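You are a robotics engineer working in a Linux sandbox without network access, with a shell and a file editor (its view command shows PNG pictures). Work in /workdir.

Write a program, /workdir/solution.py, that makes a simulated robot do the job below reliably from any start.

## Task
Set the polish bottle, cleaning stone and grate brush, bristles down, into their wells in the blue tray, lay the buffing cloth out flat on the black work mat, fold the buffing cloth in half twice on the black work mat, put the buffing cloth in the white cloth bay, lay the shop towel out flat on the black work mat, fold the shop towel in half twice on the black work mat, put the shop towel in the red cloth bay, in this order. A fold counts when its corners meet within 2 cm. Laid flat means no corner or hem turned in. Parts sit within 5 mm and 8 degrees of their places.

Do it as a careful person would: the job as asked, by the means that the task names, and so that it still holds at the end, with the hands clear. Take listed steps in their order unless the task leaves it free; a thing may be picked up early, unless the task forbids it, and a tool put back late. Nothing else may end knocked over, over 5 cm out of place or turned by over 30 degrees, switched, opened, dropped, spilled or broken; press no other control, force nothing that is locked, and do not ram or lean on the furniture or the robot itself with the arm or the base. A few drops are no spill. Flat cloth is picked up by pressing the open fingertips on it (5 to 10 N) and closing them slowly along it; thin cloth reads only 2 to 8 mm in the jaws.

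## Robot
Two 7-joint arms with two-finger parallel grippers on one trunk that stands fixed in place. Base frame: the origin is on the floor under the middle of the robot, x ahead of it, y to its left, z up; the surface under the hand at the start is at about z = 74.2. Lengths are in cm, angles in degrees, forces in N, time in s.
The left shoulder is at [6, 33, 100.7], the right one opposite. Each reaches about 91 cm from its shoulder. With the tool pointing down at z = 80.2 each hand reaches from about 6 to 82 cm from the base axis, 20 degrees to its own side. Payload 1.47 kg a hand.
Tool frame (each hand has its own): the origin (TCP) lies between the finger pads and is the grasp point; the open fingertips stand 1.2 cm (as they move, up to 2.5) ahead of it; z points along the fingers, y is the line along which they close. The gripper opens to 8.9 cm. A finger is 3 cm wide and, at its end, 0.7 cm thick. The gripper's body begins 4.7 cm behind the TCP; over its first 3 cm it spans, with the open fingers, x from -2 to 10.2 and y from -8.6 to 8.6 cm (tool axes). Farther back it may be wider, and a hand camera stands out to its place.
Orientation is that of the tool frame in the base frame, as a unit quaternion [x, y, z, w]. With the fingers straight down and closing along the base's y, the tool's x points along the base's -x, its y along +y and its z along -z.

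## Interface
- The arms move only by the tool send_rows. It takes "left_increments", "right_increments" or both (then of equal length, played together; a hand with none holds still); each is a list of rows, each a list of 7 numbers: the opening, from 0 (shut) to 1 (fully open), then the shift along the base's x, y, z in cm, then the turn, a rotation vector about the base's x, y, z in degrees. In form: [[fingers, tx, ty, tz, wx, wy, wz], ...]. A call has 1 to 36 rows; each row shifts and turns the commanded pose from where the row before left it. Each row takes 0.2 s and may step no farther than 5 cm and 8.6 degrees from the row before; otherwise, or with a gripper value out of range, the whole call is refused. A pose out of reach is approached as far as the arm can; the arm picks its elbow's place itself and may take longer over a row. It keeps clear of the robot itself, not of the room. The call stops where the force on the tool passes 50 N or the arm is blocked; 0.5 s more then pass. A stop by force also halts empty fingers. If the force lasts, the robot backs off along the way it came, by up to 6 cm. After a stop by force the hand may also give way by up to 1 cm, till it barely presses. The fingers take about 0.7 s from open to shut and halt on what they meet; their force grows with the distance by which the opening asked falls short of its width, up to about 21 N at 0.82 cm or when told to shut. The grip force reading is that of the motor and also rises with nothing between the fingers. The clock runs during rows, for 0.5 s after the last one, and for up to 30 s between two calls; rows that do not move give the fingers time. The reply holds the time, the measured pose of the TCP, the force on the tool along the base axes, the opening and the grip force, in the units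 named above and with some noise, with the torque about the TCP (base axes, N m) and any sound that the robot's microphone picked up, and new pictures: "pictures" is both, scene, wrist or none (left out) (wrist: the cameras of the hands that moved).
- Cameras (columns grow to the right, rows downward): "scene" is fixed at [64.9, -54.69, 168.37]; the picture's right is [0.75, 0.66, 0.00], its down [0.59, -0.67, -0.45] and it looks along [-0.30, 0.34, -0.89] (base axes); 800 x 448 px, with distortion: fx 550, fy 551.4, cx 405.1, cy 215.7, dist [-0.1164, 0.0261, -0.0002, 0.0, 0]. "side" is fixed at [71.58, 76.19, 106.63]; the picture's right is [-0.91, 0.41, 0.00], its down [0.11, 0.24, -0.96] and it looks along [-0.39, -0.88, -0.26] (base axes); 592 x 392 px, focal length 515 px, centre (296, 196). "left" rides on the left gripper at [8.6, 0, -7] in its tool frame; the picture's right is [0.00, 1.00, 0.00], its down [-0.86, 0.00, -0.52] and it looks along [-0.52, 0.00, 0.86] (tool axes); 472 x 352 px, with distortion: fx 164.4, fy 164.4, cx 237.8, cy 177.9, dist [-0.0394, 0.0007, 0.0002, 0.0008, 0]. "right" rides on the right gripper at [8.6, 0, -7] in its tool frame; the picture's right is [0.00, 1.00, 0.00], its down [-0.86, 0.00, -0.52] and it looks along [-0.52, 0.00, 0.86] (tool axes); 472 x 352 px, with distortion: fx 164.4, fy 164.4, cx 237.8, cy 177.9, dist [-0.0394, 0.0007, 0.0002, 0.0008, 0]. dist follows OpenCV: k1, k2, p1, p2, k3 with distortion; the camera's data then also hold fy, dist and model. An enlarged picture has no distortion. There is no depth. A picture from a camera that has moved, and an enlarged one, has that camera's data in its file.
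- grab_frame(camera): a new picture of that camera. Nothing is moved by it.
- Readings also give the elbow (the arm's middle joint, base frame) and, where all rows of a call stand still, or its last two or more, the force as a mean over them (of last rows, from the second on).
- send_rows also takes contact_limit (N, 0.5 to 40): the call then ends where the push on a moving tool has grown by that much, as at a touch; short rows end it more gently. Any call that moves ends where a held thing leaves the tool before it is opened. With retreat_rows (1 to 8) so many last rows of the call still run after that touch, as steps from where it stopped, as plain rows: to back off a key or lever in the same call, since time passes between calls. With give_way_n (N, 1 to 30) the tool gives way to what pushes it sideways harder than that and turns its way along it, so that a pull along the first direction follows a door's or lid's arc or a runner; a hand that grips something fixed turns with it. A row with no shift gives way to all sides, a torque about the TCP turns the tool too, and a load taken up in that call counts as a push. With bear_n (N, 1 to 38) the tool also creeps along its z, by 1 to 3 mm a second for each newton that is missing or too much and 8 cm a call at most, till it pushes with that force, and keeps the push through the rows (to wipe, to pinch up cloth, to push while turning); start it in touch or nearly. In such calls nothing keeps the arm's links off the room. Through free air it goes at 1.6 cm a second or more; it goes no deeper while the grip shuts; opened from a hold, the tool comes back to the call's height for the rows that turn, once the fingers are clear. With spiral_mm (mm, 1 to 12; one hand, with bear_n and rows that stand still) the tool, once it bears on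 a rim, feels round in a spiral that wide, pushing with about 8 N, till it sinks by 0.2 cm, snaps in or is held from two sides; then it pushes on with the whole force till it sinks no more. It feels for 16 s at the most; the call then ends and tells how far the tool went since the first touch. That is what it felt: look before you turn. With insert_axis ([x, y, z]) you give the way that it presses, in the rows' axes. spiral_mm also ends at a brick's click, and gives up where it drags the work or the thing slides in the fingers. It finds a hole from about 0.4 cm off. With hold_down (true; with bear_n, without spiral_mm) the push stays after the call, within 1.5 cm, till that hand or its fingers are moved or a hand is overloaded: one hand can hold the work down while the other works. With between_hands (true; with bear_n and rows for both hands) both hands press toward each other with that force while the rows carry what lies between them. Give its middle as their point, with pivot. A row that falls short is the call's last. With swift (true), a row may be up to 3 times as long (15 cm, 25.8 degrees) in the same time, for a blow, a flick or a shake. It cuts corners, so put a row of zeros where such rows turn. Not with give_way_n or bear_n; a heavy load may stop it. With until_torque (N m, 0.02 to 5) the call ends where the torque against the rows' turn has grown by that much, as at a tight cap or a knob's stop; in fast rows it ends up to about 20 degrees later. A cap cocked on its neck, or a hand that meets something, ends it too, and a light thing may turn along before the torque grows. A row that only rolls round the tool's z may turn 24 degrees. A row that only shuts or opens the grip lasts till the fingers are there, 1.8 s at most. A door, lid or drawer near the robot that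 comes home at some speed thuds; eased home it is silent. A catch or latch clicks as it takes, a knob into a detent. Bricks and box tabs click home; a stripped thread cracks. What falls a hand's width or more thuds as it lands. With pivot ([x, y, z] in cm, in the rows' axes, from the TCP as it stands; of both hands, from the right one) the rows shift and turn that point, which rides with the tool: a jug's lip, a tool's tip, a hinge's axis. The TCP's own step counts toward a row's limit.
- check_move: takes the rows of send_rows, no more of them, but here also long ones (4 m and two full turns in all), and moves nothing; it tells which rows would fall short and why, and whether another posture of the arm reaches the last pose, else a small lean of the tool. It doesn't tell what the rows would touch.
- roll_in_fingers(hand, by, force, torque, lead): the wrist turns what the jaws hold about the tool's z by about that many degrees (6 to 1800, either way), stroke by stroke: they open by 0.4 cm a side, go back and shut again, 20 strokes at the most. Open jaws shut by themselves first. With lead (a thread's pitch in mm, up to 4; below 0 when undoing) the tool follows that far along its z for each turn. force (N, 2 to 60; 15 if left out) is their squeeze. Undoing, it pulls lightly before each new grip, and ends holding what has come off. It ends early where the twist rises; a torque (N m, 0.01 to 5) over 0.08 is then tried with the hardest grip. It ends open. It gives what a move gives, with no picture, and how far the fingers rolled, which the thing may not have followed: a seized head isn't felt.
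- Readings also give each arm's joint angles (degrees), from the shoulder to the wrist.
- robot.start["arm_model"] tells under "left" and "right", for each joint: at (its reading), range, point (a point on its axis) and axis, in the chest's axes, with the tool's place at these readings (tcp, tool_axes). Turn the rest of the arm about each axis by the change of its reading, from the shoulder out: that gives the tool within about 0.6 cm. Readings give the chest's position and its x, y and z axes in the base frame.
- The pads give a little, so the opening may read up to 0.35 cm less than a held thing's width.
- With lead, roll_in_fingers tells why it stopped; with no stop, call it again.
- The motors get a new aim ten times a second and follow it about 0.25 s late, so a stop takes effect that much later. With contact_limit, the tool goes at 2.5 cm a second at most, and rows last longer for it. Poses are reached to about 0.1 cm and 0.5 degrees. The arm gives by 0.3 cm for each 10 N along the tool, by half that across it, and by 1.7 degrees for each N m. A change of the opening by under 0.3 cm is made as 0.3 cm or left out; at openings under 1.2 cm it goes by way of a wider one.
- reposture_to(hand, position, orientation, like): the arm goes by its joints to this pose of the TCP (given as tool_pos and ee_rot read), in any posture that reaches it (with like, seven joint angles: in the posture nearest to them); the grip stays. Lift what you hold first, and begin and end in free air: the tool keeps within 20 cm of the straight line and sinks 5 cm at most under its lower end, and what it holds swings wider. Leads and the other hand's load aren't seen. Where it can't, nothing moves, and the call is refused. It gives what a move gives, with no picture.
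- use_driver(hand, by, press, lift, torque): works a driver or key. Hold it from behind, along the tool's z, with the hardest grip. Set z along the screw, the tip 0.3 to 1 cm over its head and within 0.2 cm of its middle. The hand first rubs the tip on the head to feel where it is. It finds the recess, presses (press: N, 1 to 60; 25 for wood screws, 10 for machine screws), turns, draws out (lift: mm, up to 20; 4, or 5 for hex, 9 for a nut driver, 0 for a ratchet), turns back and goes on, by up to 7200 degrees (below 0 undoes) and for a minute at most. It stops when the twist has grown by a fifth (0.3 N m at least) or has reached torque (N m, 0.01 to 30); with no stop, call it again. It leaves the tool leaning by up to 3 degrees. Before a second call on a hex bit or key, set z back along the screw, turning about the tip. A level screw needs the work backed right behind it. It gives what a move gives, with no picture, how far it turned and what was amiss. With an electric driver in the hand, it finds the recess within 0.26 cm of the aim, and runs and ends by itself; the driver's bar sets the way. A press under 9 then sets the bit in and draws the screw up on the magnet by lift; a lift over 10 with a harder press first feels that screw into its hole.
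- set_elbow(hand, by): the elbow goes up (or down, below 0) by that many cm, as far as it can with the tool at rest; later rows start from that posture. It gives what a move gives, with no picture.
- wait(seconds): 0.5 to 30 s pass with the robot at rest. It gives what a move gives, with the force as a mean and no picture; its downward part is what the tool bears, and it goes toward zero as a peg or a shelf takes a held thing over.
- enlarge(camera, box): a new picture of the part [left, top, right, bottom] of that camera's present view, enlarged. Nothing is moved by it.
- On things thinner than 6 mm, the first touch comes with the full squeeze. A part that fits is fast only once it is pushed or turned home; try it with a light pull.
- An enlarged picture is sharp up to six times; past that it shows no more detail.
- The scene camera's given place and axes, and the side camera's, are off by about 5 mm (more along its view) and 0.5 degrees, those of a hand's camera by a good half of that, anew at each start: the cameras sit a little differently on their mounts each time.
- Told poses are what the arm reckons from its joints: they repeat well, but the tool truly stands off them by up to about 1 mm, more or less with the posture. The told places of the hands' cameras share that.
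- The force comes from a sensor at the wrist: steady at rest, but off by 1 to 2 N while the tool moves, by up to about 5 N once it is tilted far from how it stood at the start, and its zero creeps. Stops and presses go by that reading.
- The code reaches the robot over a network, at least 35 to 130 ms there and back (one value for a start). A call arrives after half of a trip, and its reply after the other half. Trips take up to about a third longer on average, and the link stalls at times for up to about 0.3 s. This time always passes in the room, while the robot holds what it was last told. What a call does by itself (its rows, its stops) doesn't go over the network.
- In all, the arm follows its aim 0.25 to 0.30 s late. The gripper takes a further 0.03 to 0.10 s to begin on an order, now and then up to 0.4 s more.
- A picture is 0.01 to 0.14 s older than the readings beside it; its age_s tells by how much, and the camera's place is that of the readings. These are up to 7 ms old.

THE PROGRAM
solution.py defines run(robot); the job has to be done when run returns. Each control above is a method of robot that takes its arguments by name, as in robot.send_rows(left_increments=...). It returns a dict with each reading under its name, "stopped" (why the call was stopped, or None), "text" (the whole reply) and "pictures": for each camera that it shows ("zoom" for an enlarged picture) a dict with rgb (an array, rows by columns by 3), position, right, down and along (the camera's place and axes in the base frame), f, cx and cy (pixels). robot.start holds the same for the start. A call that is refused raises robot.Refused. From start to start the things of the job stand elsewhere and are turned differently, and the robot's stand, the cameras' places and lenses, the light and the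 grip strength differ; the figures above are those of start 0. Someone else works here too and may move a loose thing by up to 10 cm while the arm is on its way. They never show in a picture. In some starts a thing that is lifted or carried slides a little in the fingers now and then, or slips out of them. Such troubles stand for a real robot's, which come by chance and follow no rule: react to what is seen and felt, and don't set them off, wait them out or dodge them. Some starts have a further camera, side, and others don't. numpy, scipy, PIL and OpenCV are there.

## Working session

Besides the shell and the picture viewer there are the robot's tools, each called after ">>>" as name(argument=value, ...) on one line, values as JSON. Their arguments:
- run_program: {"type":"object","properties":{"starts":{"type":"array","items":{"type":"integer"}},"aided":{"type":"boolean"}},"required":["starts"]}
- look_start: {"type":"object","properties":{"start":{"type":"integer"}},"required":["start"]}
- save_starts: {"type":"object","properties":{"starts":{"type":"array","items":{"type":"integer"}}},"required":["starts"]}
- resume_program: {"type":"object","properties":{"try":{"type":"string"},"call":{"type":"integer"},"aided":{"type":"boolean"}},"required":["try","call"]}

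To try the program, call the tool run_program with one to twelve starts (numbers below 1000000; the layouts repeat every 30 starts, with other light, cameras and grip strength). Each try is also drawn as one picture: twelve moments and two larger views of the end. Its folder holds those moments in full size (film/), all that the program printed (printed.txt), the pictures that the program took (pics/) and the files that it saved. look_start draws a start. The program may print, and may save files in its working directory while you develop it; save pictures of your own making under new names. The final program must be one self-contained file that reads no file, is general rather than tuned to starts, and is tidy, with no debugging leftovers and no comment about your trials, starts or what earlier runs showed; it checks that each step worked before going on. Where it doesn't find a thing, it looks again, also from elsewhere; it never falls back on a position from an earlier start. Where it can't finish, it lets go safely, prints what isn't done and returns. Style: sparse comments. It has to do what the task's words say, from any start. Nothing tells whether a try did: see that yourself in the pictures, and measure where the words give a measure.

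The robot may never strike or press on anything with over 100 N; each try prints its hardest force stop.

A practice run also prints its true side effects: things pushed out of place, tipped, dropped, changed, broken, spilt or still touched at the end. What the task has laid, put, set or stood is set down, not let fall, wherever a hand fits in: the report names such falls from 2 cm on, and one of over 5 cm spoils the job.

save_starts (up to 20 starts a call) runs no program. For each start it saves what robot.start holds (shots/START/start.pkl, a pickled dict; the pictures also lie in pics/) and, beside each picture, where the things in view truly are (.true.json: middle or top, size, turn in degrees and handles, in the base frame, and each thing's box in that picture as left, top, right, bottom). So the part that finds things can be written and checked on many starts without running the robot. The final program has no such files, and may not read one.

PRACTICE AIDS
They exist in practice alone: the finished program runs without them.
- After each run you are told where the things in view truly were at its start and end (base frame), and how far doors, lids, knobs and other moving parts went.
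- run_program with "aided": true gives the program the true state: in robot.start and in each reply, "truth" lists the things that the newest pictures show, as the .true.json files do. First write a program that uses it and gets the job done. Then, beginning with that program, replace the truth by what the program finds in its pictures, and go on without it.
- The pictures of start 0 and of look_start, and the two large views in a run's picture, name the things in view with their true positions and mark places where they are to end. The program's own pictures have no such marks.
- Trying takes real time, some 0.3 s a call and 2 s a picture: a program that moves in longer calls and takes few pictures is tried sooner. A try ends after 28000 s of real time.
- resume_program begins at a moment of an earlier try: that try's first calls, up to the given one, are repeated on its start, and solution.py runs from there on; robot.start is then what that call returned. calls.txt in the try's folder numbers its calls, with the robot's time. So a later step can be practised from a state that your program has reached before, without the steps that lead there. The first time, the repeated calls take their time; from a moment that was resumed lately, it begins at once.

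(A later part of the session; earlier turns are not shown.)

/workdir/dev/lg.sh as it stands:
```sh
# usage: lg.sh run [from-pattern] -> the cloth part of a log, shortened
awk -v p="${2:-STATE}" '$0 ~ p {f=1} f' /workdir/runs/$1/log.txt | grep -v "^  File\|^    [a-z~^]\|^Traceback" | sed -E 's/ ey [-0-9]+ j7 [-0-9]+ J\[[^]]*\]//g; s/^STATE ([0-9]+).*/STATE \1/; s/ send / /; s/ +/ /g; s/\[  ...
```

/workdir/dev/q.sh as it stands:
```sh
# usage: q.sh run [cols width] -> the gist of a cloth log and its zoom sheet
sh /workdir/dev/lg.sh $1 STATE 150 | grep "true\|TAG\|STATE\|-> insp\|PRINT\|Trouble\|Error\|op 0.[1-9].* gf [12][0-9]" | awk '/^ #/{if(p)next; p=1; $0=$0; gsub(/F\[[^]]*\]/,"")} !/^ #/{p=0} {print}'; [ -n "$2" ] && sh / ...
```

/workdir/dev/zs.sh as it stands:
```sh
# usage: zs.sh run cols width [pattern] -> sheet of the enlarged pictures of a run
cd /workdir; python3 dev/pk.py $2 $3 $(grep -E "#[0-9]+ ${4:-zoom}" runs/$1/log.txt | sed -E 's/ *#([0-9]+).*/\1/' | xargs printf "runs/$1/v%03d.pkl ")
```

>>> resume_program(try="runs/060_start0", call=125, aided=true)

```text
start 0: the program ran to its end; ended at 274 s after 39 calls; force stops 0; side effects: buff cloth is still touched; picture: runs/071_start0/film.png
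truly, at the start (base frame, cm): polish bottle middle [46.0, -0.5, 80.1], turned 168.0 degrees; cleaning stone middle [33.0, -6.5, 76.3], turned -17.0 degrees; grate brush middle [51.1, -21.3, 76.1], turned -60.0 degrees; buffing cloth middle [29.9, 26.3, 74.5], its own corners [[19.6, 39.8, 74.1], [20.8, 13.5, 74.1], [39.4, 12.4, 74.1], [40.0, 38.9, 74.1]], 64% lying open; black work mat top [40.6, -11.1, 74.2], turned -90.0 degrees; white cloth bay top [31.6, -45.3, 74.3], turned -90.0 degrees; shop towel middle [59.6, 26.7, 74.9], its own corners [[54.1, 40.9, 74.1], [45.8, 15.9, 74.2], [67.5, 12.9, 74.1], [72.2, 38.2, 74.1]], 61% lying open; red cloth bay top [49.6, -45.3, 74.3], turned -90.0 degrees; care kit tray middle [40.6, -42.1, 75.5], turned -90.0 degrees
truly, at the end (base frame, cm): polish bottle middle [27.8, -32.5, 80.3], turned 168.0 degrees; cleaning stone middle [36.6, -32.5, 76.5], turned -90.0 degrees; grate brush middle [50.1, -32.5, 76.3], turned -90.0 degrees; buffing cloth middle [39.4, -11.1, 74.7], its own corners [[46.5, 4.4, 74.3], [45.5, -23.3, 74.2], [45.8, -23.4, 74.3], [44.9, 1.3, 74.4]], 47% lying open; black work mat top [40.6, -11.1, 74.2], turned -90.0 degrees; white cloth bay top [31.6, -45.3, 74.3], turned -90.0 degrees; shop towel middle [59.6, 26.7, 74.9], its own corners [[54.1, 40.9, 74.1], [45.8, 15.9, 74.2], [67.5, 12.9, 74.1], [72.2, 38.2, 74.1]], 61% lying open; red cloth bay top [49.6, -45.3, 74.3], turned -90.0 degrees; care kit tray middle [40.6, -42.1, 75.5], turned -90.0 degrees
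 raise Trouble('a hand fell short of its place')
<run_path>.Trouble: a hand fell short of its place
```

```bash
cd /workdir && sh dev/q.sh 071_start0 2 520; sh dev/lg.sh 071_start0 second_fold 150 | grep -v "look\|true" | tail -22
```

```text
STATE 0
 true [[27.5,4.6,74.3],[27.7,-23.1,74.3],[55.7,-23.7,74.3],[55.3,3.9,74.3]] d [27.7 28. 27.6 27.8 40. 38.6] open 0.99 top 74.7
 -> inspect [area 733 corners [[27.8,-22.9],[55.4,-23.9],[55.4,3.5],[27.6,4.4]] sides [27.62 27.41 27.76 27.36] gaps [0.14 0.36 0.37 0.17]]
 #11 t222.8 l [52.52 1.95 76.75]  op 0.19 gf 19.0 r [52.76 -22.12 76.71]  op 0.19 gf 20.9 
 true [[46.7,4.3,74.3],[45.6,-23.3,74.4],[31.4,-24.2,84.4],[31.3,3.6,84.3]] d [27.6 17.4 27.8 18.4 33.9 32. ] open 0.57 top 85.7
TAG laid [area 92 corners [[39.2,-23.5],[45.7,-23.5],[45.1,-7.3],[39.2,-7.6]] sides [6.52 16.14 5.91 15.88] gaps [0.25 0.29 0.05 0.03]]
 #19 t238.8 l [40.84 -0.44 77.38]  op 0.19 gf 19.1 r [41.86 -24.71 77.32]  op 0.19 gf 21.5 
 true [[46.5,4.4,74.3],[45.6,-23.3,74.3],[45.6,-26.1,74.3],[44.8,1.6,74.4]] d [27.7 2.8 27.7 3.3 30.5 24.9] open 0.49 top 76.4
 -> inspect [area 345 corners [[32.1,-24.3],[45.3,-26.6],[46.4,4.8],[32.5,1.5]] sides [13.39 31.41 14.34 25.83] gaps [0.31 0.58 0.66 0.6 ]]
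STATE 26
 #37 t270.4 l [44.52 -23.52 76.79]  op 0.19 gf 17.2 
PRINT raise Trouble('a hand fell short of its place')
<run_path>.Trouble: a hand fell short of its place
<run_path>.Trouble: a hand fell short of its place
second_fold (buffing cloth [area 345 corners [[32.1,-24.3],[45.3,-26.6],[46.4,4.8],[32.5,1.5]] sides [13.39 31.41 14.34 25.83] gaps [0.31 0.58 0.66 0.
 #29 t256.5 r [58.01 -39.13 93.98] F[-0.3,-0.3,0.6] op 0.0 gf 17.2 
aim (buffing cloth [area 345 corners [[32.1,-24.3],[45.3,-26.6],[46.4,4.8],[32.5,1.5]] sides [13.39 31.41 14.34 25.83] gaps [0.31 0.58 0.66 0.6 ]] )
 #30 t260.5 l [44.21 -24.98 86.05] F[0.1,-0.1,0.0] op 0.0 gf 16.8 
 #31 t262.8 repo {'hand': 'left','position': [44.21,-24.98,86.05],'orientation': [0.997,-0.078,-0.001,0.002],'like': [-56.61430485745859,np.float64(51
 -> aim {left:[[44.05 -26.22] yaw 170]}
pinch ({left:[[44.05 -26.22] yaw 170]})
 #33 t264.1 l [44.2 -25.36 77.42] F[0.2,0.2,0.2] op 4.67 gf 0.0 
 #34 t265.3 l [44.13 -25.18 76.78] F[0.3,0.0,0.1] op 4.67 gf 0.0 
 #35 t268.4 {'bear_n': 6} l [44.45 -23.63 76.77] F[-0.3,-2.9,5.1] op 0.7 gf 0.5 
 #36 t269.4 l [44.48 -23.56 76.79] F[-0.5,-1.0,4.0] op 0.67 gf 0.1 
 #37 t270.4 l [44.52 -23.52 76.79] F[0.0,-1.3,4.1] op 0.19 gf 17.2 
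 #38 t271.9 l [44.91 -23.34 76.97] F[0.9,0.0,1.1] op 0.19 gf 17.1 
aim (buffing cloth [area 345 corners [[32.1,-24.3],[45.3,-26.6],[46.4,4.8],[32.5,1.5]] sides [13.39 31.41 14.34 25.83] gaps [0.31 0.58 0.66 0.6 ]] )
 #39 t274.1 r [49.9 -33.72 91.3 ] F[-0.2,-0.1,0.8] op 0.0 gf 16.9 right hand out of reach,approached as far as the arm can: row 8 (row 8: the arm woul
PRINT raise Trouble('a hand fell short of its place')
<run_path>.Trouble: a hand fell short of its place

 ~~~~^^^
 ~~~~~~~~^^^^^^^^^^^^^^^^^^^^^^^^^^^^^^^^^^^^^^^^^^^^^^^^^^^^^^^^^^^^^^^^^^^^^^^^^^^^^^^^^^^
<run_path>.Trouble: a hand fell short of its place
```

View /workdir/view/m.png

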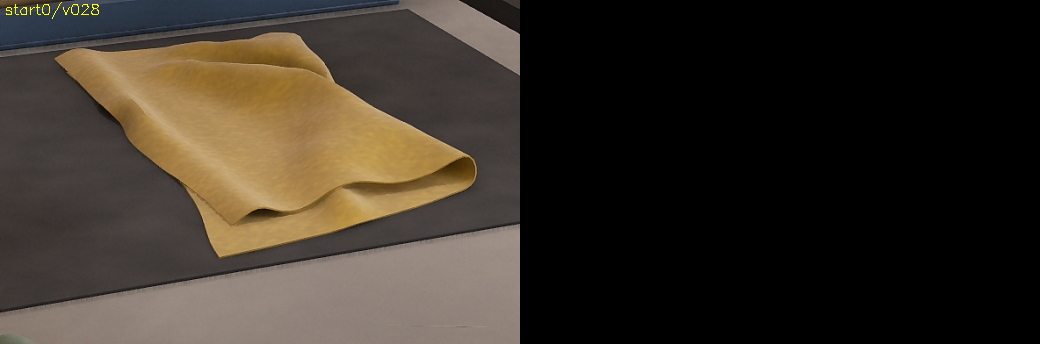

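```bash
cd /workdir; wc -l src/*.py; cat src/p0_head.py src/p3_body.py
```

```text
   42 src/p0_head.py
  270 src/p1_vision.py
   46 src/p2_things.py
  149 src/p3_body.py
  335 src/p4_parts.py
   62 src/p5_sheets.py
  222 src/p6_cloth.py
 1126 total
"""Packs the grill care kit: three parts into their wells, two cloths folded twice into their bays."""
import cv2
import numpy as np
from scipy.spatial.transform import Rotation

HANDS = ('left', 'right')
TABLE, MAT, STRIP, WELL_FLOOR, TRAY_TOP = 74.0, 74.2, 76.35, 74.4, 77.0
UP = np.array([0., 0., 1.])


class Trouble(Exception):
    """A step could not be done."""


def vec(*v):
    return np.hstack(v).astype(float)


def norm(v):
    return float(np.linalg.norm(v))


def unit(v):
    return np.asarray(v, float) / max(norm(v), 1e-9)


def bearing(v):
    return float(np.degrees(np.arctan2(v[1], v[0])))


def toward(angle):
    return vec(np.cos(np.radians(angle)), np.sin(np.radians(angle)))


def turn(*rotvec):
    return Rotation.from_rotvec(vec(*rotvec), degrees=True).as_matrix()


def wrap(angle, period=360):
    return (angle + period / 2) % period - period / 2


# ---------------------------------------------------------------- the arms

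SHOULDER = {'left': vec(6, 33), 'right': vec(6, -33)}
SIDE = {'left': 1, 'right': -1}
FULL_WIDTH = 8.9
FINGERS_DOWN = np.diag([-1., 1., -1.])


def tool_axes(yaw, lean=(0, 0)):
    """Yaw 0 has the camera toward the robot; lean is the level vector, in degrees, along which the fingers point."""
    return turn(lean[1], -lean[0], 0) @ turn(0, 0, yaw) @ FINGERS_DOWN


def finger_reach(width):
    """How far the fingertips stand ahead of the TCP."""
    return np.sqrt(5.4 ** 2 - (max(width - 1.9, 0) / 2) ** 2) - 2.88


def spare_reach(hand, place):
    """How much farther the upright tool could go from its shoulder."""
    return np.sqrt(72.3 ** 2 - max(place[2] - 77, 0) ** 2) - norm(place[:2] - SHOULDER[hand])


def reaching_lean(hand, place):
    return unit(place[:2] - SHOULDER[hand]) * np.clip((1 - spare_reach(hand, place)) / .38, 0, 35)


def wrist_yaw(hand, place, yaw, period=360, near=None):
    """The yaw, among those that differ by the period, that the wrist reaches best."""
    middle = bearing(place[:2] - SHOULDER[hand]) + SIDE[hand] * 172
    options = [yaw + k * period for k in range(-12, 13)]
    allowed = [a for a in options if abs(a - middle) < 168] or [min(options, key=lambda a: abs(a - middle))]
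    return min(allowed, key=lambda a: abs(a - (middle if near is None else near)))


class Body:
    def __init__(self, robot):
        self.robot, self.now = robot, robot.start
        self.width = {h: self.opening(h) if self.opening(h) > 5 else 0 for h in HANDS}
        self.mounts = {h: Mount() for h in HANDS}

    def place(self, hand):
        return vec(self.now[hand + '_tool_pos'])

    def axes(self, hand):
        return Rotation.from_quat(self.now[hand + '_ee_rot']).as_matrix()

    def opening(self, hand):
        return self.now[hand + '_opening']

    def force(self, hand):
        return vec(self.now[hand + '_ft_force'])

    def lean(self, hand):
        z = self.axes(hand)[:, 2]
        return unit(z[:2]) * np.degrees(np.arctan2(norm(z[:2]), -z[2]))

    def yaw(self, hand):
        lean = self.lean(hand)
        yaw = bearing(-turn(-lean[1], lean[0], 0) @ self.axes(hand)[:, 0])
        wound = bearing(self.place(hand)[:2] - SHOULDER[hand]) + SIDE[hand] * (171 + self.now[hand + '_joint angles'][6])
        return wound + wrap(yaw - wound)

    def call(self, control, **arguments):
        try:
            self.now = getattr(self.robot, control)(**arguments)
        except self.robot.Refused as refusal:
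            raise Trouble(f'{control} was refused: {refusal}')
        return self.now

    def look(self, hand):
        picture = self.robot.grab_frame(camera=hand)['pictures'][hand]
        return View(picture, self.mounts[hand], self.opening(hand))

    def plan(self, paths, step, spin):
        """Rows for each hand's stations, which may give: to, by, z, yaw, lean, width and the least number of rows."""
        at = {h: dict(to=self.place(h), yaw=self.yaw(h), lean=self.lean(h), width=self.width[h]) for h in paths}
        rows = {h: [] for h in paths}
        for index in range(max(map(len, paths.values()))):
            goal, count = {}, 1
            for h, path in paths.items():
                station = path[index] if index < len(path) else {}
                g = goal[h] = {key: station.get(key, value) for key, value in at[h].items()}
                g['to'], g['lean'] = vec(g['to']) + station.get('by', 0), vec(g['lean'])
                g['to'][2] = station.get('z', g['to'][2])
                swing = abs(g['yaw'] - at[h]['yaw']) + norm(g['lean'] - at[h]['lean'])
                count = max(count, station.get('rows', 1), int(np.ceil(max(norm(g['to'] - at[h]['to']) / step, swing / spin) - .02)))
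            for h, g in goal.items():
                poses = [{key: value + (g[key] - value) * k / count for key, value in at[h].items()} for k in range(count + 1)]
                for a, b in zip(poses, poses[1:]):
                    twist = Rotation.from_matrix(tool_axes(b['yaw'], b['lean']) @ tool_axes(a['yaw'], a['lean']).T)
                    rows[h].append(vec(np.clip(b['width'] / FULL_WIDTH, 0, 1), b['to'] - a['to'], twist.as_rotvec(degrees=True)).tolist())
            at = goal
        return rows, at

    def move(self, paths, step=4.5, spin=8.2, may_empty=False, **options):
        """Moves the hands together; tells whether a touch ended it, and raises Trouble for any other early end."""
        rows, goal = self.plan(paths, step, spin)
        for first in range(0, max(map(len, rows.values())), 36):
            self.call('send_rows', **{h + '_increments': r[first:first + 36] for h, r in rows.items()}, **options)
            self.width.update({h: r[first:first + 36][-1][0] * FULL_WIDTH for h, r in rows.items()})
            stop = self.now['stopped']
            if stop and 'as much as was asked' in stop:
                return True
            if stop and may_empty and 'left the tool' in stop:
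                return False
            if stop:
                raise Trouble(stop)
        free = slice(2) if 'bear_n' in options else slice(3)
        if any(norm((self.place(h) - g['to'])[free]) > 1.2 for h, g in goal.items()):
            raise Trouble('a hand fell short of its place')
        return False

    def go(self, hand, *stations, **options):
        return self.move({hand: stations}, **options)

    def can(self, paths):
        rows = self.plan(paths, 60, 45)[0]
        try:
            return 'every row is in reach' in self.robot.check_move(**{h + '_increments': r for h, r in rows.items()})['text']
        except self.robot.Refused:
            return False

    def raise_elbow(self, hand):
        """Brings the arm back into the upright plane through its hand: clear of the walls and of its joints' ends."""
        joints = self.now[hand + '_joint angles']
        if abs(joints[2]) > 35 or abs(joints[4]) > 15:
            like = [bearing(self.place(hand)[:2] - SHOULDER[hand]), joints[1] * np.cos(np.radians(joints[2])), 0, joints[3], 0, *joints[5:]]
            try:
                self.call('reposture_to', hand=hand, position=self.place(hand).tolist(), orientation=self.now[hand + '_ee_rot'], like=like)
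            except Trouble as trouble:
                log('REPOSTURE', trouble)

    def fly(self, goals, height=92):
        """Takes empty hands, over everything on the table, to their goals: a place and a yaw each."""
        paths = {}
        for h, (place, yaw) in goals.items():
            here, there = self.place(h), vec(place[:2], max(place[2], height))
            rise = vec(here[:2], max(here[2], height))
            paths[h] = [dict(to=rise, lean=reaching_lean(h, rise)), dict(to=there, yaw=yaw, lean=reaching_lean(h, there))]
            if place[2] < height:
                paths[h].append(dict(to=place, lean=reaching_lean(h, place)))
        if all(self.place(h)[2] > height - .5 for h in goals):
            paths = {h: path[1:] for h, path in paths.items()}
        self.move(paths)
        for h in goals:
            self.raise_elbow(h)
```

```bash
cd /workdir; cat src/p5_sheets.py src/p6_cloth.py
```

```text
# ---------------------------------------------------------------- cloths as seen

CLOTH = 27.8
NEAR_RIGHT, FAR_RIGHT, FAR_LEFT, NEAR_LEFT = range(4)


class Cloth:
    def __init__(self, name, tint, bay):
        self.name, self.tint, self.bay = name, tint, bay


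CLOTHS = (Cloth('buffing cloth', 'yellow', WHITE_BAY), Cloth('shop towel', 'green', RED_BAY))


def leftward(v):
    return vec(-v[1], v[0])


class Sheet:
    """A cloth's outline from above. Side k runs counter-clockwise from corner k to the next."""

    def __init__(self, rim, views, is_whole):
        self.rim, self.views, self.is_whole = rim, views, is_whole
        self.area = cv2.contourArea(np.float32(rim))
        box = cv2.boxPoints(cv2.minAreaRect(np.float32(rim)))
        self.centre = vec(box.mean(0))
        tips = sorted(box, key=lambda p: (bearing(p - self.centre) + 180) % 360)
        for k in list(range(4)) * 3:
            tips[k] = rim[(rim @ leftward(tips[k - 1] - tips[(k + 1) % 4])).argmax()]
        self.tips = np.roll(tips, -np.argmin(np.sum(tips, 1)), 0)
        self.outs = np.array([-leftward(unit(self.tips[(k + 1) % 4] - self.tips[k])) for k in range(4)])
        self.corners = np.array([self.full_corner(k) for k in range(4)])
        self.sides = np.linalg.norm(np.roll(self.corners, -1, 0) - self.corners, axis=1)
        self.gaps = np.array([np.linalg.norm(rim - corner, axis=1).min() for corner in self.corners])

    def full_corner(self, k):
        """Where the corner would be if none of it were turned in."""
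        near, outs = self.rim[np.linalg.norm(self.rim - self.tips[k], axis=1) < 5], self.outs[[k - 1, k]]
        return np.linalg.lstsq(outs, (near @ outs.T).max(0), rcond=.05)[0]

    def edge(self, place, out):
        """The outermost point of the cloth in front of a finger at this place."""
        ahead = self.rim[np.abs((self.rim - place) @ leftward(out)) < 1.2]
        return place + out * ((ahead - place) @ out).max() if len(ahead) else place


def find_sheet(cloth, views, grid, z):
    shown, weights = np.zeros(grid.shape), np.zeros(grid.shape)
    for view in views:
        rgb, seen = view.plan(grid, z)
        weight = seen / (((grid.xy - view.place[:2]) ** 2).sum(-1) + (view.place[2] - z) ** 2) ** 3
        shown, weights = shown + weight * colour(cloth.tint, rgb), weights + weight
    mask = cv2.morphologyEx(np.uint8(shown > .6 * weights), cv2.MORPH_CLOSE, np.ones((5, 5)))
    contours = cv2.findContours(mask, cv2.RETR_EXTERNAL, cv2.CHAIN_APPROX_NONE)[0]
    rim = max(contours, key=cv2.contourArea, default=None)
    if rim is None or cv2.contourArea(rim) * grid.cell ** 2 < 20:
        return None
    columns, rows = rim[:, 0].T
    is_whole = cv2.erode(np.uint8(weights > 0), np.ones((5, 5)))[rows, columns].all()
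    return Sheet(grid.xy[rows, columns], views, is_whole)


# ---------------------------------------------------------------- handling cloth

INSET, BITES = 1.7, {1: 3.3, 2: 3.4, 4: 3.6}
AHEAD = vec(1, 0)


class Grip:
    """A pinch at a cloth's edge: one finger rests on the cloth, the other sweeps the edge toward it."""

    def __init__(self, edge, out, yaw, layers=1):
        self.edge, self.out, self.yaw, self.layers = edge, out, yaw, layers
        self.bite = BITES[layers]
        self.widths = np.linspace(self.bite + 1.3, .7, 10)

    def station(self, width, above=0):
        """The hand leans just enough for the outer finger to reach the floor beside the cloth."""
        drop, steepest = {1: (.11, 2.5), 2: (.19, 6), 4: (.25, 4.5)}[self.layers]
        lean = -self.out * min(np.degrees(drop / (width + .7)), steepest)
        _, across, along = tool_axes(self.yaw, lean).T
        pad = vec(self.edge - self.out * self.bite, MAT - .1 + drop + above)
        place = pad - along * finger_reach(width) + across * np.sign(across[:2] @ self.out) * width / 2
        return dict(to=place, yaw=self.yaw, lean=lean, width=width)

    def sweep(self):
        stations = [self.station(width) for width in self.widths]
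        return [dict(rows=3)] + [dict(by=(b['to'] - a['to']) * (1, 1, 0), lean=b['lean'], width=b['width']) for a, b in zip(stations, stations[1:])]


class Folder(Bench):
    def __init__(self, robot):
        super().__init__(robot)
        self.last_seen = None

    def work_spot(self):
        """Where the middle of a spread cloth is best: on the mat, in easy reach, and away from the bottle."""
        x, y = self.mat.place[:2]
        return vec(np.clip(45, x - 2.5, x + 2.5), y + 1.2)

    def see(self, cloth, views, around):
        low = np.maximum(around - 26, self.mat.place[:2] - (23, 50))
        high = np.minimum(around + 26, self.mat.place[:2] + (40, 59))
        return find_sheet(cloth, views, Grid(low, high, .15), MAT + .1)

    def look_over(self, around, height):
        x = np.clip(around[0], 40, 56)
        if around[1] > self.mat.place[1] + 12:
            self.make_way('left')
            goals = {'left': (vec(x, around[1], height + 8), 270)}
        else:
            y = max(around[1], self.mat.place[1] - 8)
            goals = {'left': (vec(x, y + 12, height), 270), 'right': (vec(x, y - 12, height), -90)}
        self.fly(goals, 90)
        return [self.look(hand) for hand in goals]

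    def inspect(self, cloth):
        """The cloth's whole outline, sought first where it was last known to be."""
        mat = self.mat.place[:2]
        for around in (self.last_seen, mat + (0, 34), mat, mat + (14, 36), mat + (0, 18), mat - (0, 15)):
            views = []
            for height in (94, 97, 100):
                views = views + self.look_over(around, height)
                sheet = self.see(cloth, views, around)
                if not sheet:
                    break
                around = self.last_seen = sheet.centre
                if sheet.is_whole:
                    return sheet
        raise Trouble(f'the {cloth.name} is not to be found')

    def aim(self, cloth, sheet, grips_on):
        """Hovers over the grips that grips_on names for an outline, and returns them as seen from there."""
        grips = grips_on(sheet)
        self.fly({h: (vec(g.station(4)['to'][:2], 86), g.yaw) for h, g in grips.items()}, 86)
        closer = self.see(cloth, sheet.views + [self.look(h) for h in grips], sheet.centre)
        if not closer or max(norm(grips[h].edge - g.edge) for h, g in grips_on(closer).items()) > 1.5:
            raise Trouble('the cloth is not where it was')
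        return grips_on(closer)

    def pinch(self, grips):
        self.move({h: [g.station(g.widths[0], above) for above in (4, .8)] for h, g in grips.items()})
        self.move({h: [dict(g.station(g.widths[0], .25), rows=2), dict(rows=1)] for h, g in grips.items()})
        self.move({h: g.sweep() for h, g in grips.items()}, bear_n=6)
        self.move({h: [dict(by=-.22 * self.axes(h)[:, 2], rows=2)] for h in grips})
        loose = list(grips)
        for _ in range(4):
            self.move({h: [dict(width=0)] for h in loose})
            loose = [h for h in loose if self.now[h + '_gripper_force'] < 11]
            if not loose:
                break
            self.move({h: [dict(width=self.opening(h) + .4)] for h in loose})
        self.check_pinch(grips)

    def check_pinch(self, hands):
        if any(self.opening(h) < .08 or self.width[h] > 0 for h in hands):
            raise Trouble('the cloth is not in the fingers')

    def corner_grip(self, sheet, side, end, yaw, layers=1, inset=INSET):
        """The grip on that side of the outline, at its first (0) or second (1) corner."""
        out = sheet.outs[side]
        place = sheet.corners[(side + end) % 4] + leftward(out) * inset * (1 - 2 * end)
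        return Grip(sheet.edge(place, out), out, yaw + wrap(bearing(out) + 90 - yaw, 180), layers)

    def far_grips(self, sheet):
        return {'right': self.corner_grip(sheet, 1, 0, -90), 'left': self.corner_grip(sheet, 1, 1, 270)}

    def tighten(self, most):
        """Draws the hem between the hands straight, and returns half their distance."""
        along = unit(self.place('left') - self.place('right'))
        self.move({h: [dict(by=SIDE[h] * along * most / 2, rows=int(most / .25))] for h in HANDS}, contact_limit=2)
        pull = (self.force('right') - self.force('left')) @ along / 2
        self.move({h: [dict(by=-SIDE[h] * along * np.clip((pull - .5) * .04, 0, .3), rows=2)] for h in HANDS})
        self.check_pinch(HANDS)
        return norm(self.place('left') - self.place('right')) / 2

    def carry_hem(self, half, stations, **options):
        """Moves the hem between the hands through stations of its middle, its outward bearing, and a lean along that."""
        paths = {h: [] for h in HANDS}
        for middle, angle, lean in stations:
            for h, yaw in zip(HANDS, (270, -90)):
                place = middle + vec(leftward(toward(angle)), 0) * SIDE[h] * half
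                paths[h].append(dict(to=place, yaw=yaw + angle, lean=toward(angle) * lean + reaching_lean(h, place) * (place[2] > 85)))
        self.move(paths, **options)
        self.check_pinch(HANDS)

    def press_drag(self, strokes, shift=None, layers=1):
        """Shut fingers come down on the cloth along their stations, press on it, and draw it along."""
        touch = MAT + finger_reach(0) - .1 + .1 * layers
        paths = {h: [dict(to=vec(xy, touch + up), yaw=yaw, lean=(0, 0), width=0, rows=2) for xy, up in way] for h, (way, yaw) in strokes.items()}
        self.move({h: [dict(path[0], z=80)] + path for h, path in paths.items()})
        self.move({h: [dict(rows=2)] + ([dict(by=vec(shift[h], 0), rows=int(2 * norm(shift[h])) + 1)] if shift else []) for h in strokes}, bear_n=3)
        self.move({h: [dict(by=.6 * UP, rows=2), dict(z=80)] for h in strokes}, may_empty=True)

    def slip_off(self, hands):
        self.move({h: [dict(width=1.8, rows=2), dict(by=-3 * self.axes(h)[:, 2], rows=2), dict(z=82, lean=(0, 0))] for h in hands}, may_empty=True)

    def fetch(self, cloth, sheet):
        """Brings the far hem within the right hand's reach with the left: a little by a stroke, or far by the near corner."""
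        self.make_way('left')
        place = self.far_grips(sheet)['right'].station(4)['to']
        short = 1.5 - spare_reach('right', place)
        if short < 7 and spare_reach('left', place) > 2:
            spot = sheet.corners[FAR_RIGHT] - 2.2 * (sheet.outs[0] + sheet.outs[1])
            self.fly({'left': (vec(spot, 86), 270)}, 86)
            self.press_drag({'left': ([(spot, 0)], 270)}, {'left': unit(SHOULDER['right'] - spot) * short})
            return
        grips = self.aim(cloth, sheet, lambda s: {'left': self.corner_grip(s, 3, 1, 270)})
        self.pinch(grips)
        self.last_seen = self.work_spot() + (0, 3)
        self.go('left', dict(z=78.3, rows=2), dict(to=vec(self.work_spot() - (12, 9), 78.3), lean=(0, 0)), step=2)
        self.check_pinch(['left'])
        self.slip_off(['left'])

    def spread(self, cloth, sheet):
        """Lifts the cloth by its far corners till it hangs free, and lays it out trailing."""
        self.pinch(self.aim(cloth, sheet, self.far_grips))
        self.move({h: [dict(by=vec(-sheet.outs[1], 3))] for h in HANDS}, step=2)
        half = self.tighten(3)
        spot = self.last_seen = self.work_spot()
        middle, angle = (self.place('left') + self.place('right')) / 2, bearing(self.place('left') - self.place('right')) - 90
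        self.carry_hem(half, [(vec(max(middle[0] - 10, 36), middle[1] - 2, 104), angle, 0), (vec(spot - (17, 0), 104), 0, 0)], step=3)
        self.carry_hem(half, [(vec(spot + (x, 0), z), 0, lean) for x, z, lean in TRAIL], step=2)
        self.slip_off(HANDS)

    def iron(self, sheet):
        """Presses out the arch that the pinch leaves along the far hem, and takes up the slack at the near corners."""
        out = sheet.outs[1]
        for marks in ((.065, .66), (.34, .935)):
            edges = [sheet.edge(sheet.corners[FAR_RIGHT] + leftward(out) * mark * sheet.sides[1], out) for mark in marks]
            self.press_drag({h: ([(edge - out * inward, up) for inward, up in ((.7, 1.6), (1.2, .7), (1.5, .15))], yaw + bearing(out))
                             for h, yaw, edge in zip(('right', 'left'), (-90, 270), edges)})
        spots = {h: sheet.corners[k] - 2 * (sheet.outs[k] + sheet.outs[k - 1]) for h, k in (('right', NEAR_RIGHT), ('left', NEAR_LEFT))}
        self.press_drag({h: ([(spots[h], .15)], self.yaw(h)) for h in HANDS}, {h: -1.6 * out + .4 * SIDE[h] * leftward(out) for h in HANDS})

    def pat(self, spots, layers):
        """Presses the cloth down with shut fingers at each hand's spots."""
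        touch = MAT + finger_reach(0) + .1 * layers - .05
        self.move({h: [dict(to=vec(way[0], 82), yaw=yaw, lean=(0, 0), width=0)] +
                   [dict(to=vec(xy, touch + up), rows=rows) for xy in way for up, rows in ((2.5, 2), (0, 4), (0, 2), (2.5, 2))] + [dict(z=83)]
                   for h, (way, yaw) in spots.items()}, may_empty=True)

    def first_fold(self, cloth, sheet):
        """Lays the hanging cloth's free half down toward the robot, and brings the held hem back over it."""
        self.pinch(self.aim(cloth, sheet, self.far_grips))
        self.move({h: [dict(by=vec(-sheet.outs[1] * 1.5, 3))] for h in HANDS}, step=2)
        half = self.tighten(1.5)
        hem = vec(max(47.2, self.mat.place[0] - 3.3), self.work_spot()[1] - .5)
        self.last_seen = hem - (CLOTH / 4, 0)
        self.carry_hem(half, [(vec(hem - (s, 0), z), 0, 0) for s, z in ((12, 90), (8, 103), (-3.7, 104))], step=3)
        self.carry_hem(half, [(vec(hem - (s, 0), z), 0, 0) for s, z in ((1.3, 101.5), (15.9, 86.8))], step=2)
        laid = find_sheet(cloth, [self.look(h) for h in HANDS], Grid(hem - (8, 18), hem + (8, 18), .1), MAT + .1)
        log('TAG laid', short(laid))
        out = laid.outs[1]
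        hem = laid.corners[FAR_RIGHT] + leftward(out) * (CLOTH + laid.sides[1]) / 4
        self.carry_hem(half, [(vec(hem - out * s, z), bearing(out), lean) for s, z, lean in RETURN], step=2)
        self.slip_off(HANDS)
        crest = [hem - out * 1.7 + leftward(out) * along for along in (-12.1, -4.5, 4.5, 12.1)]
        self.pat({'right': (crest[:2], bearing(out) - 90), 'left': (crest[2:], bearing(out) + 270)}, 2)

    def second_fold(self, cloth, sheet):
        """Right end onto left end. The hands lean apart, to have room so close together."""
        self.park('right')
        self.pinch(self.aim(cloth, sheet, lambda s: {'left': self.corner_grip(s, 0, 1, 180, 2, 1.4)}))
        out, far = sheet.outs[0], leftward(sheet.outs[0])
        self.go('left', dict(by=vec(far * .6, .5), lean=-far * 14, rows=3))
        place = sheet.corners[NEAR_RIGHT] + far * 1.8
        self.pinch(self.aim(cloth, sheet, lambda s: {'right': Grip(s.edge(place, out), out, bearing(far), 2)}))
        leans = {'left': -12, 'right': 10}
        self.move({h: [dict(by=vec(-out - far * .45 * (h == 'right'), 3), lean=far * leans[h])] for h in HANDS}, step=2)
        insets = {h: (sheet.corners[FAR_RIGHT] - self.place(h)[:2]) @ far for h in HANDS}
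        out, far = sheet.outs[2], -leftward(sheet.outs[2])
        self.last_seen = sheet.centre + out * CLOTH / 4
        self.move({h: [dict(to=vec(sheet.corners[FAR_LEFT] - far * insets[h] - out * s, z), yaw=bearing(far) + 180 * (h == 'left'), lean=far * leans[h] - out * lean)
                       for s, z, lean in FLIP] for h in HANDS}, step=2)
        self.check_pinch(HANDS)
        self.move({h: [dict(by=vec(out * .8, 0), width=2.4, rows=2), dict(by=vec(out * 3, .3), rows=4), dict(z=83), dict(by=vec(-far * leans[h] / 3, 3), lean=(0, 0))] for h in HANDS}, may_empty=True)


TRAIL = ((-12, 101.5, 0), (5.6, 84, 10), (9.6, 79.3, 28), (10.2, 77.1, 35))
RETURN = ((11.1, 85, 5), (6.3, 81, 22), (4, 77.3, 35))
FLIP = ((20.8, 83.5, 0), (15.9, 86.5, 0), (9.9, 85, 5), (6, 80.5, 12), (2.6, 78.3, 12))
```

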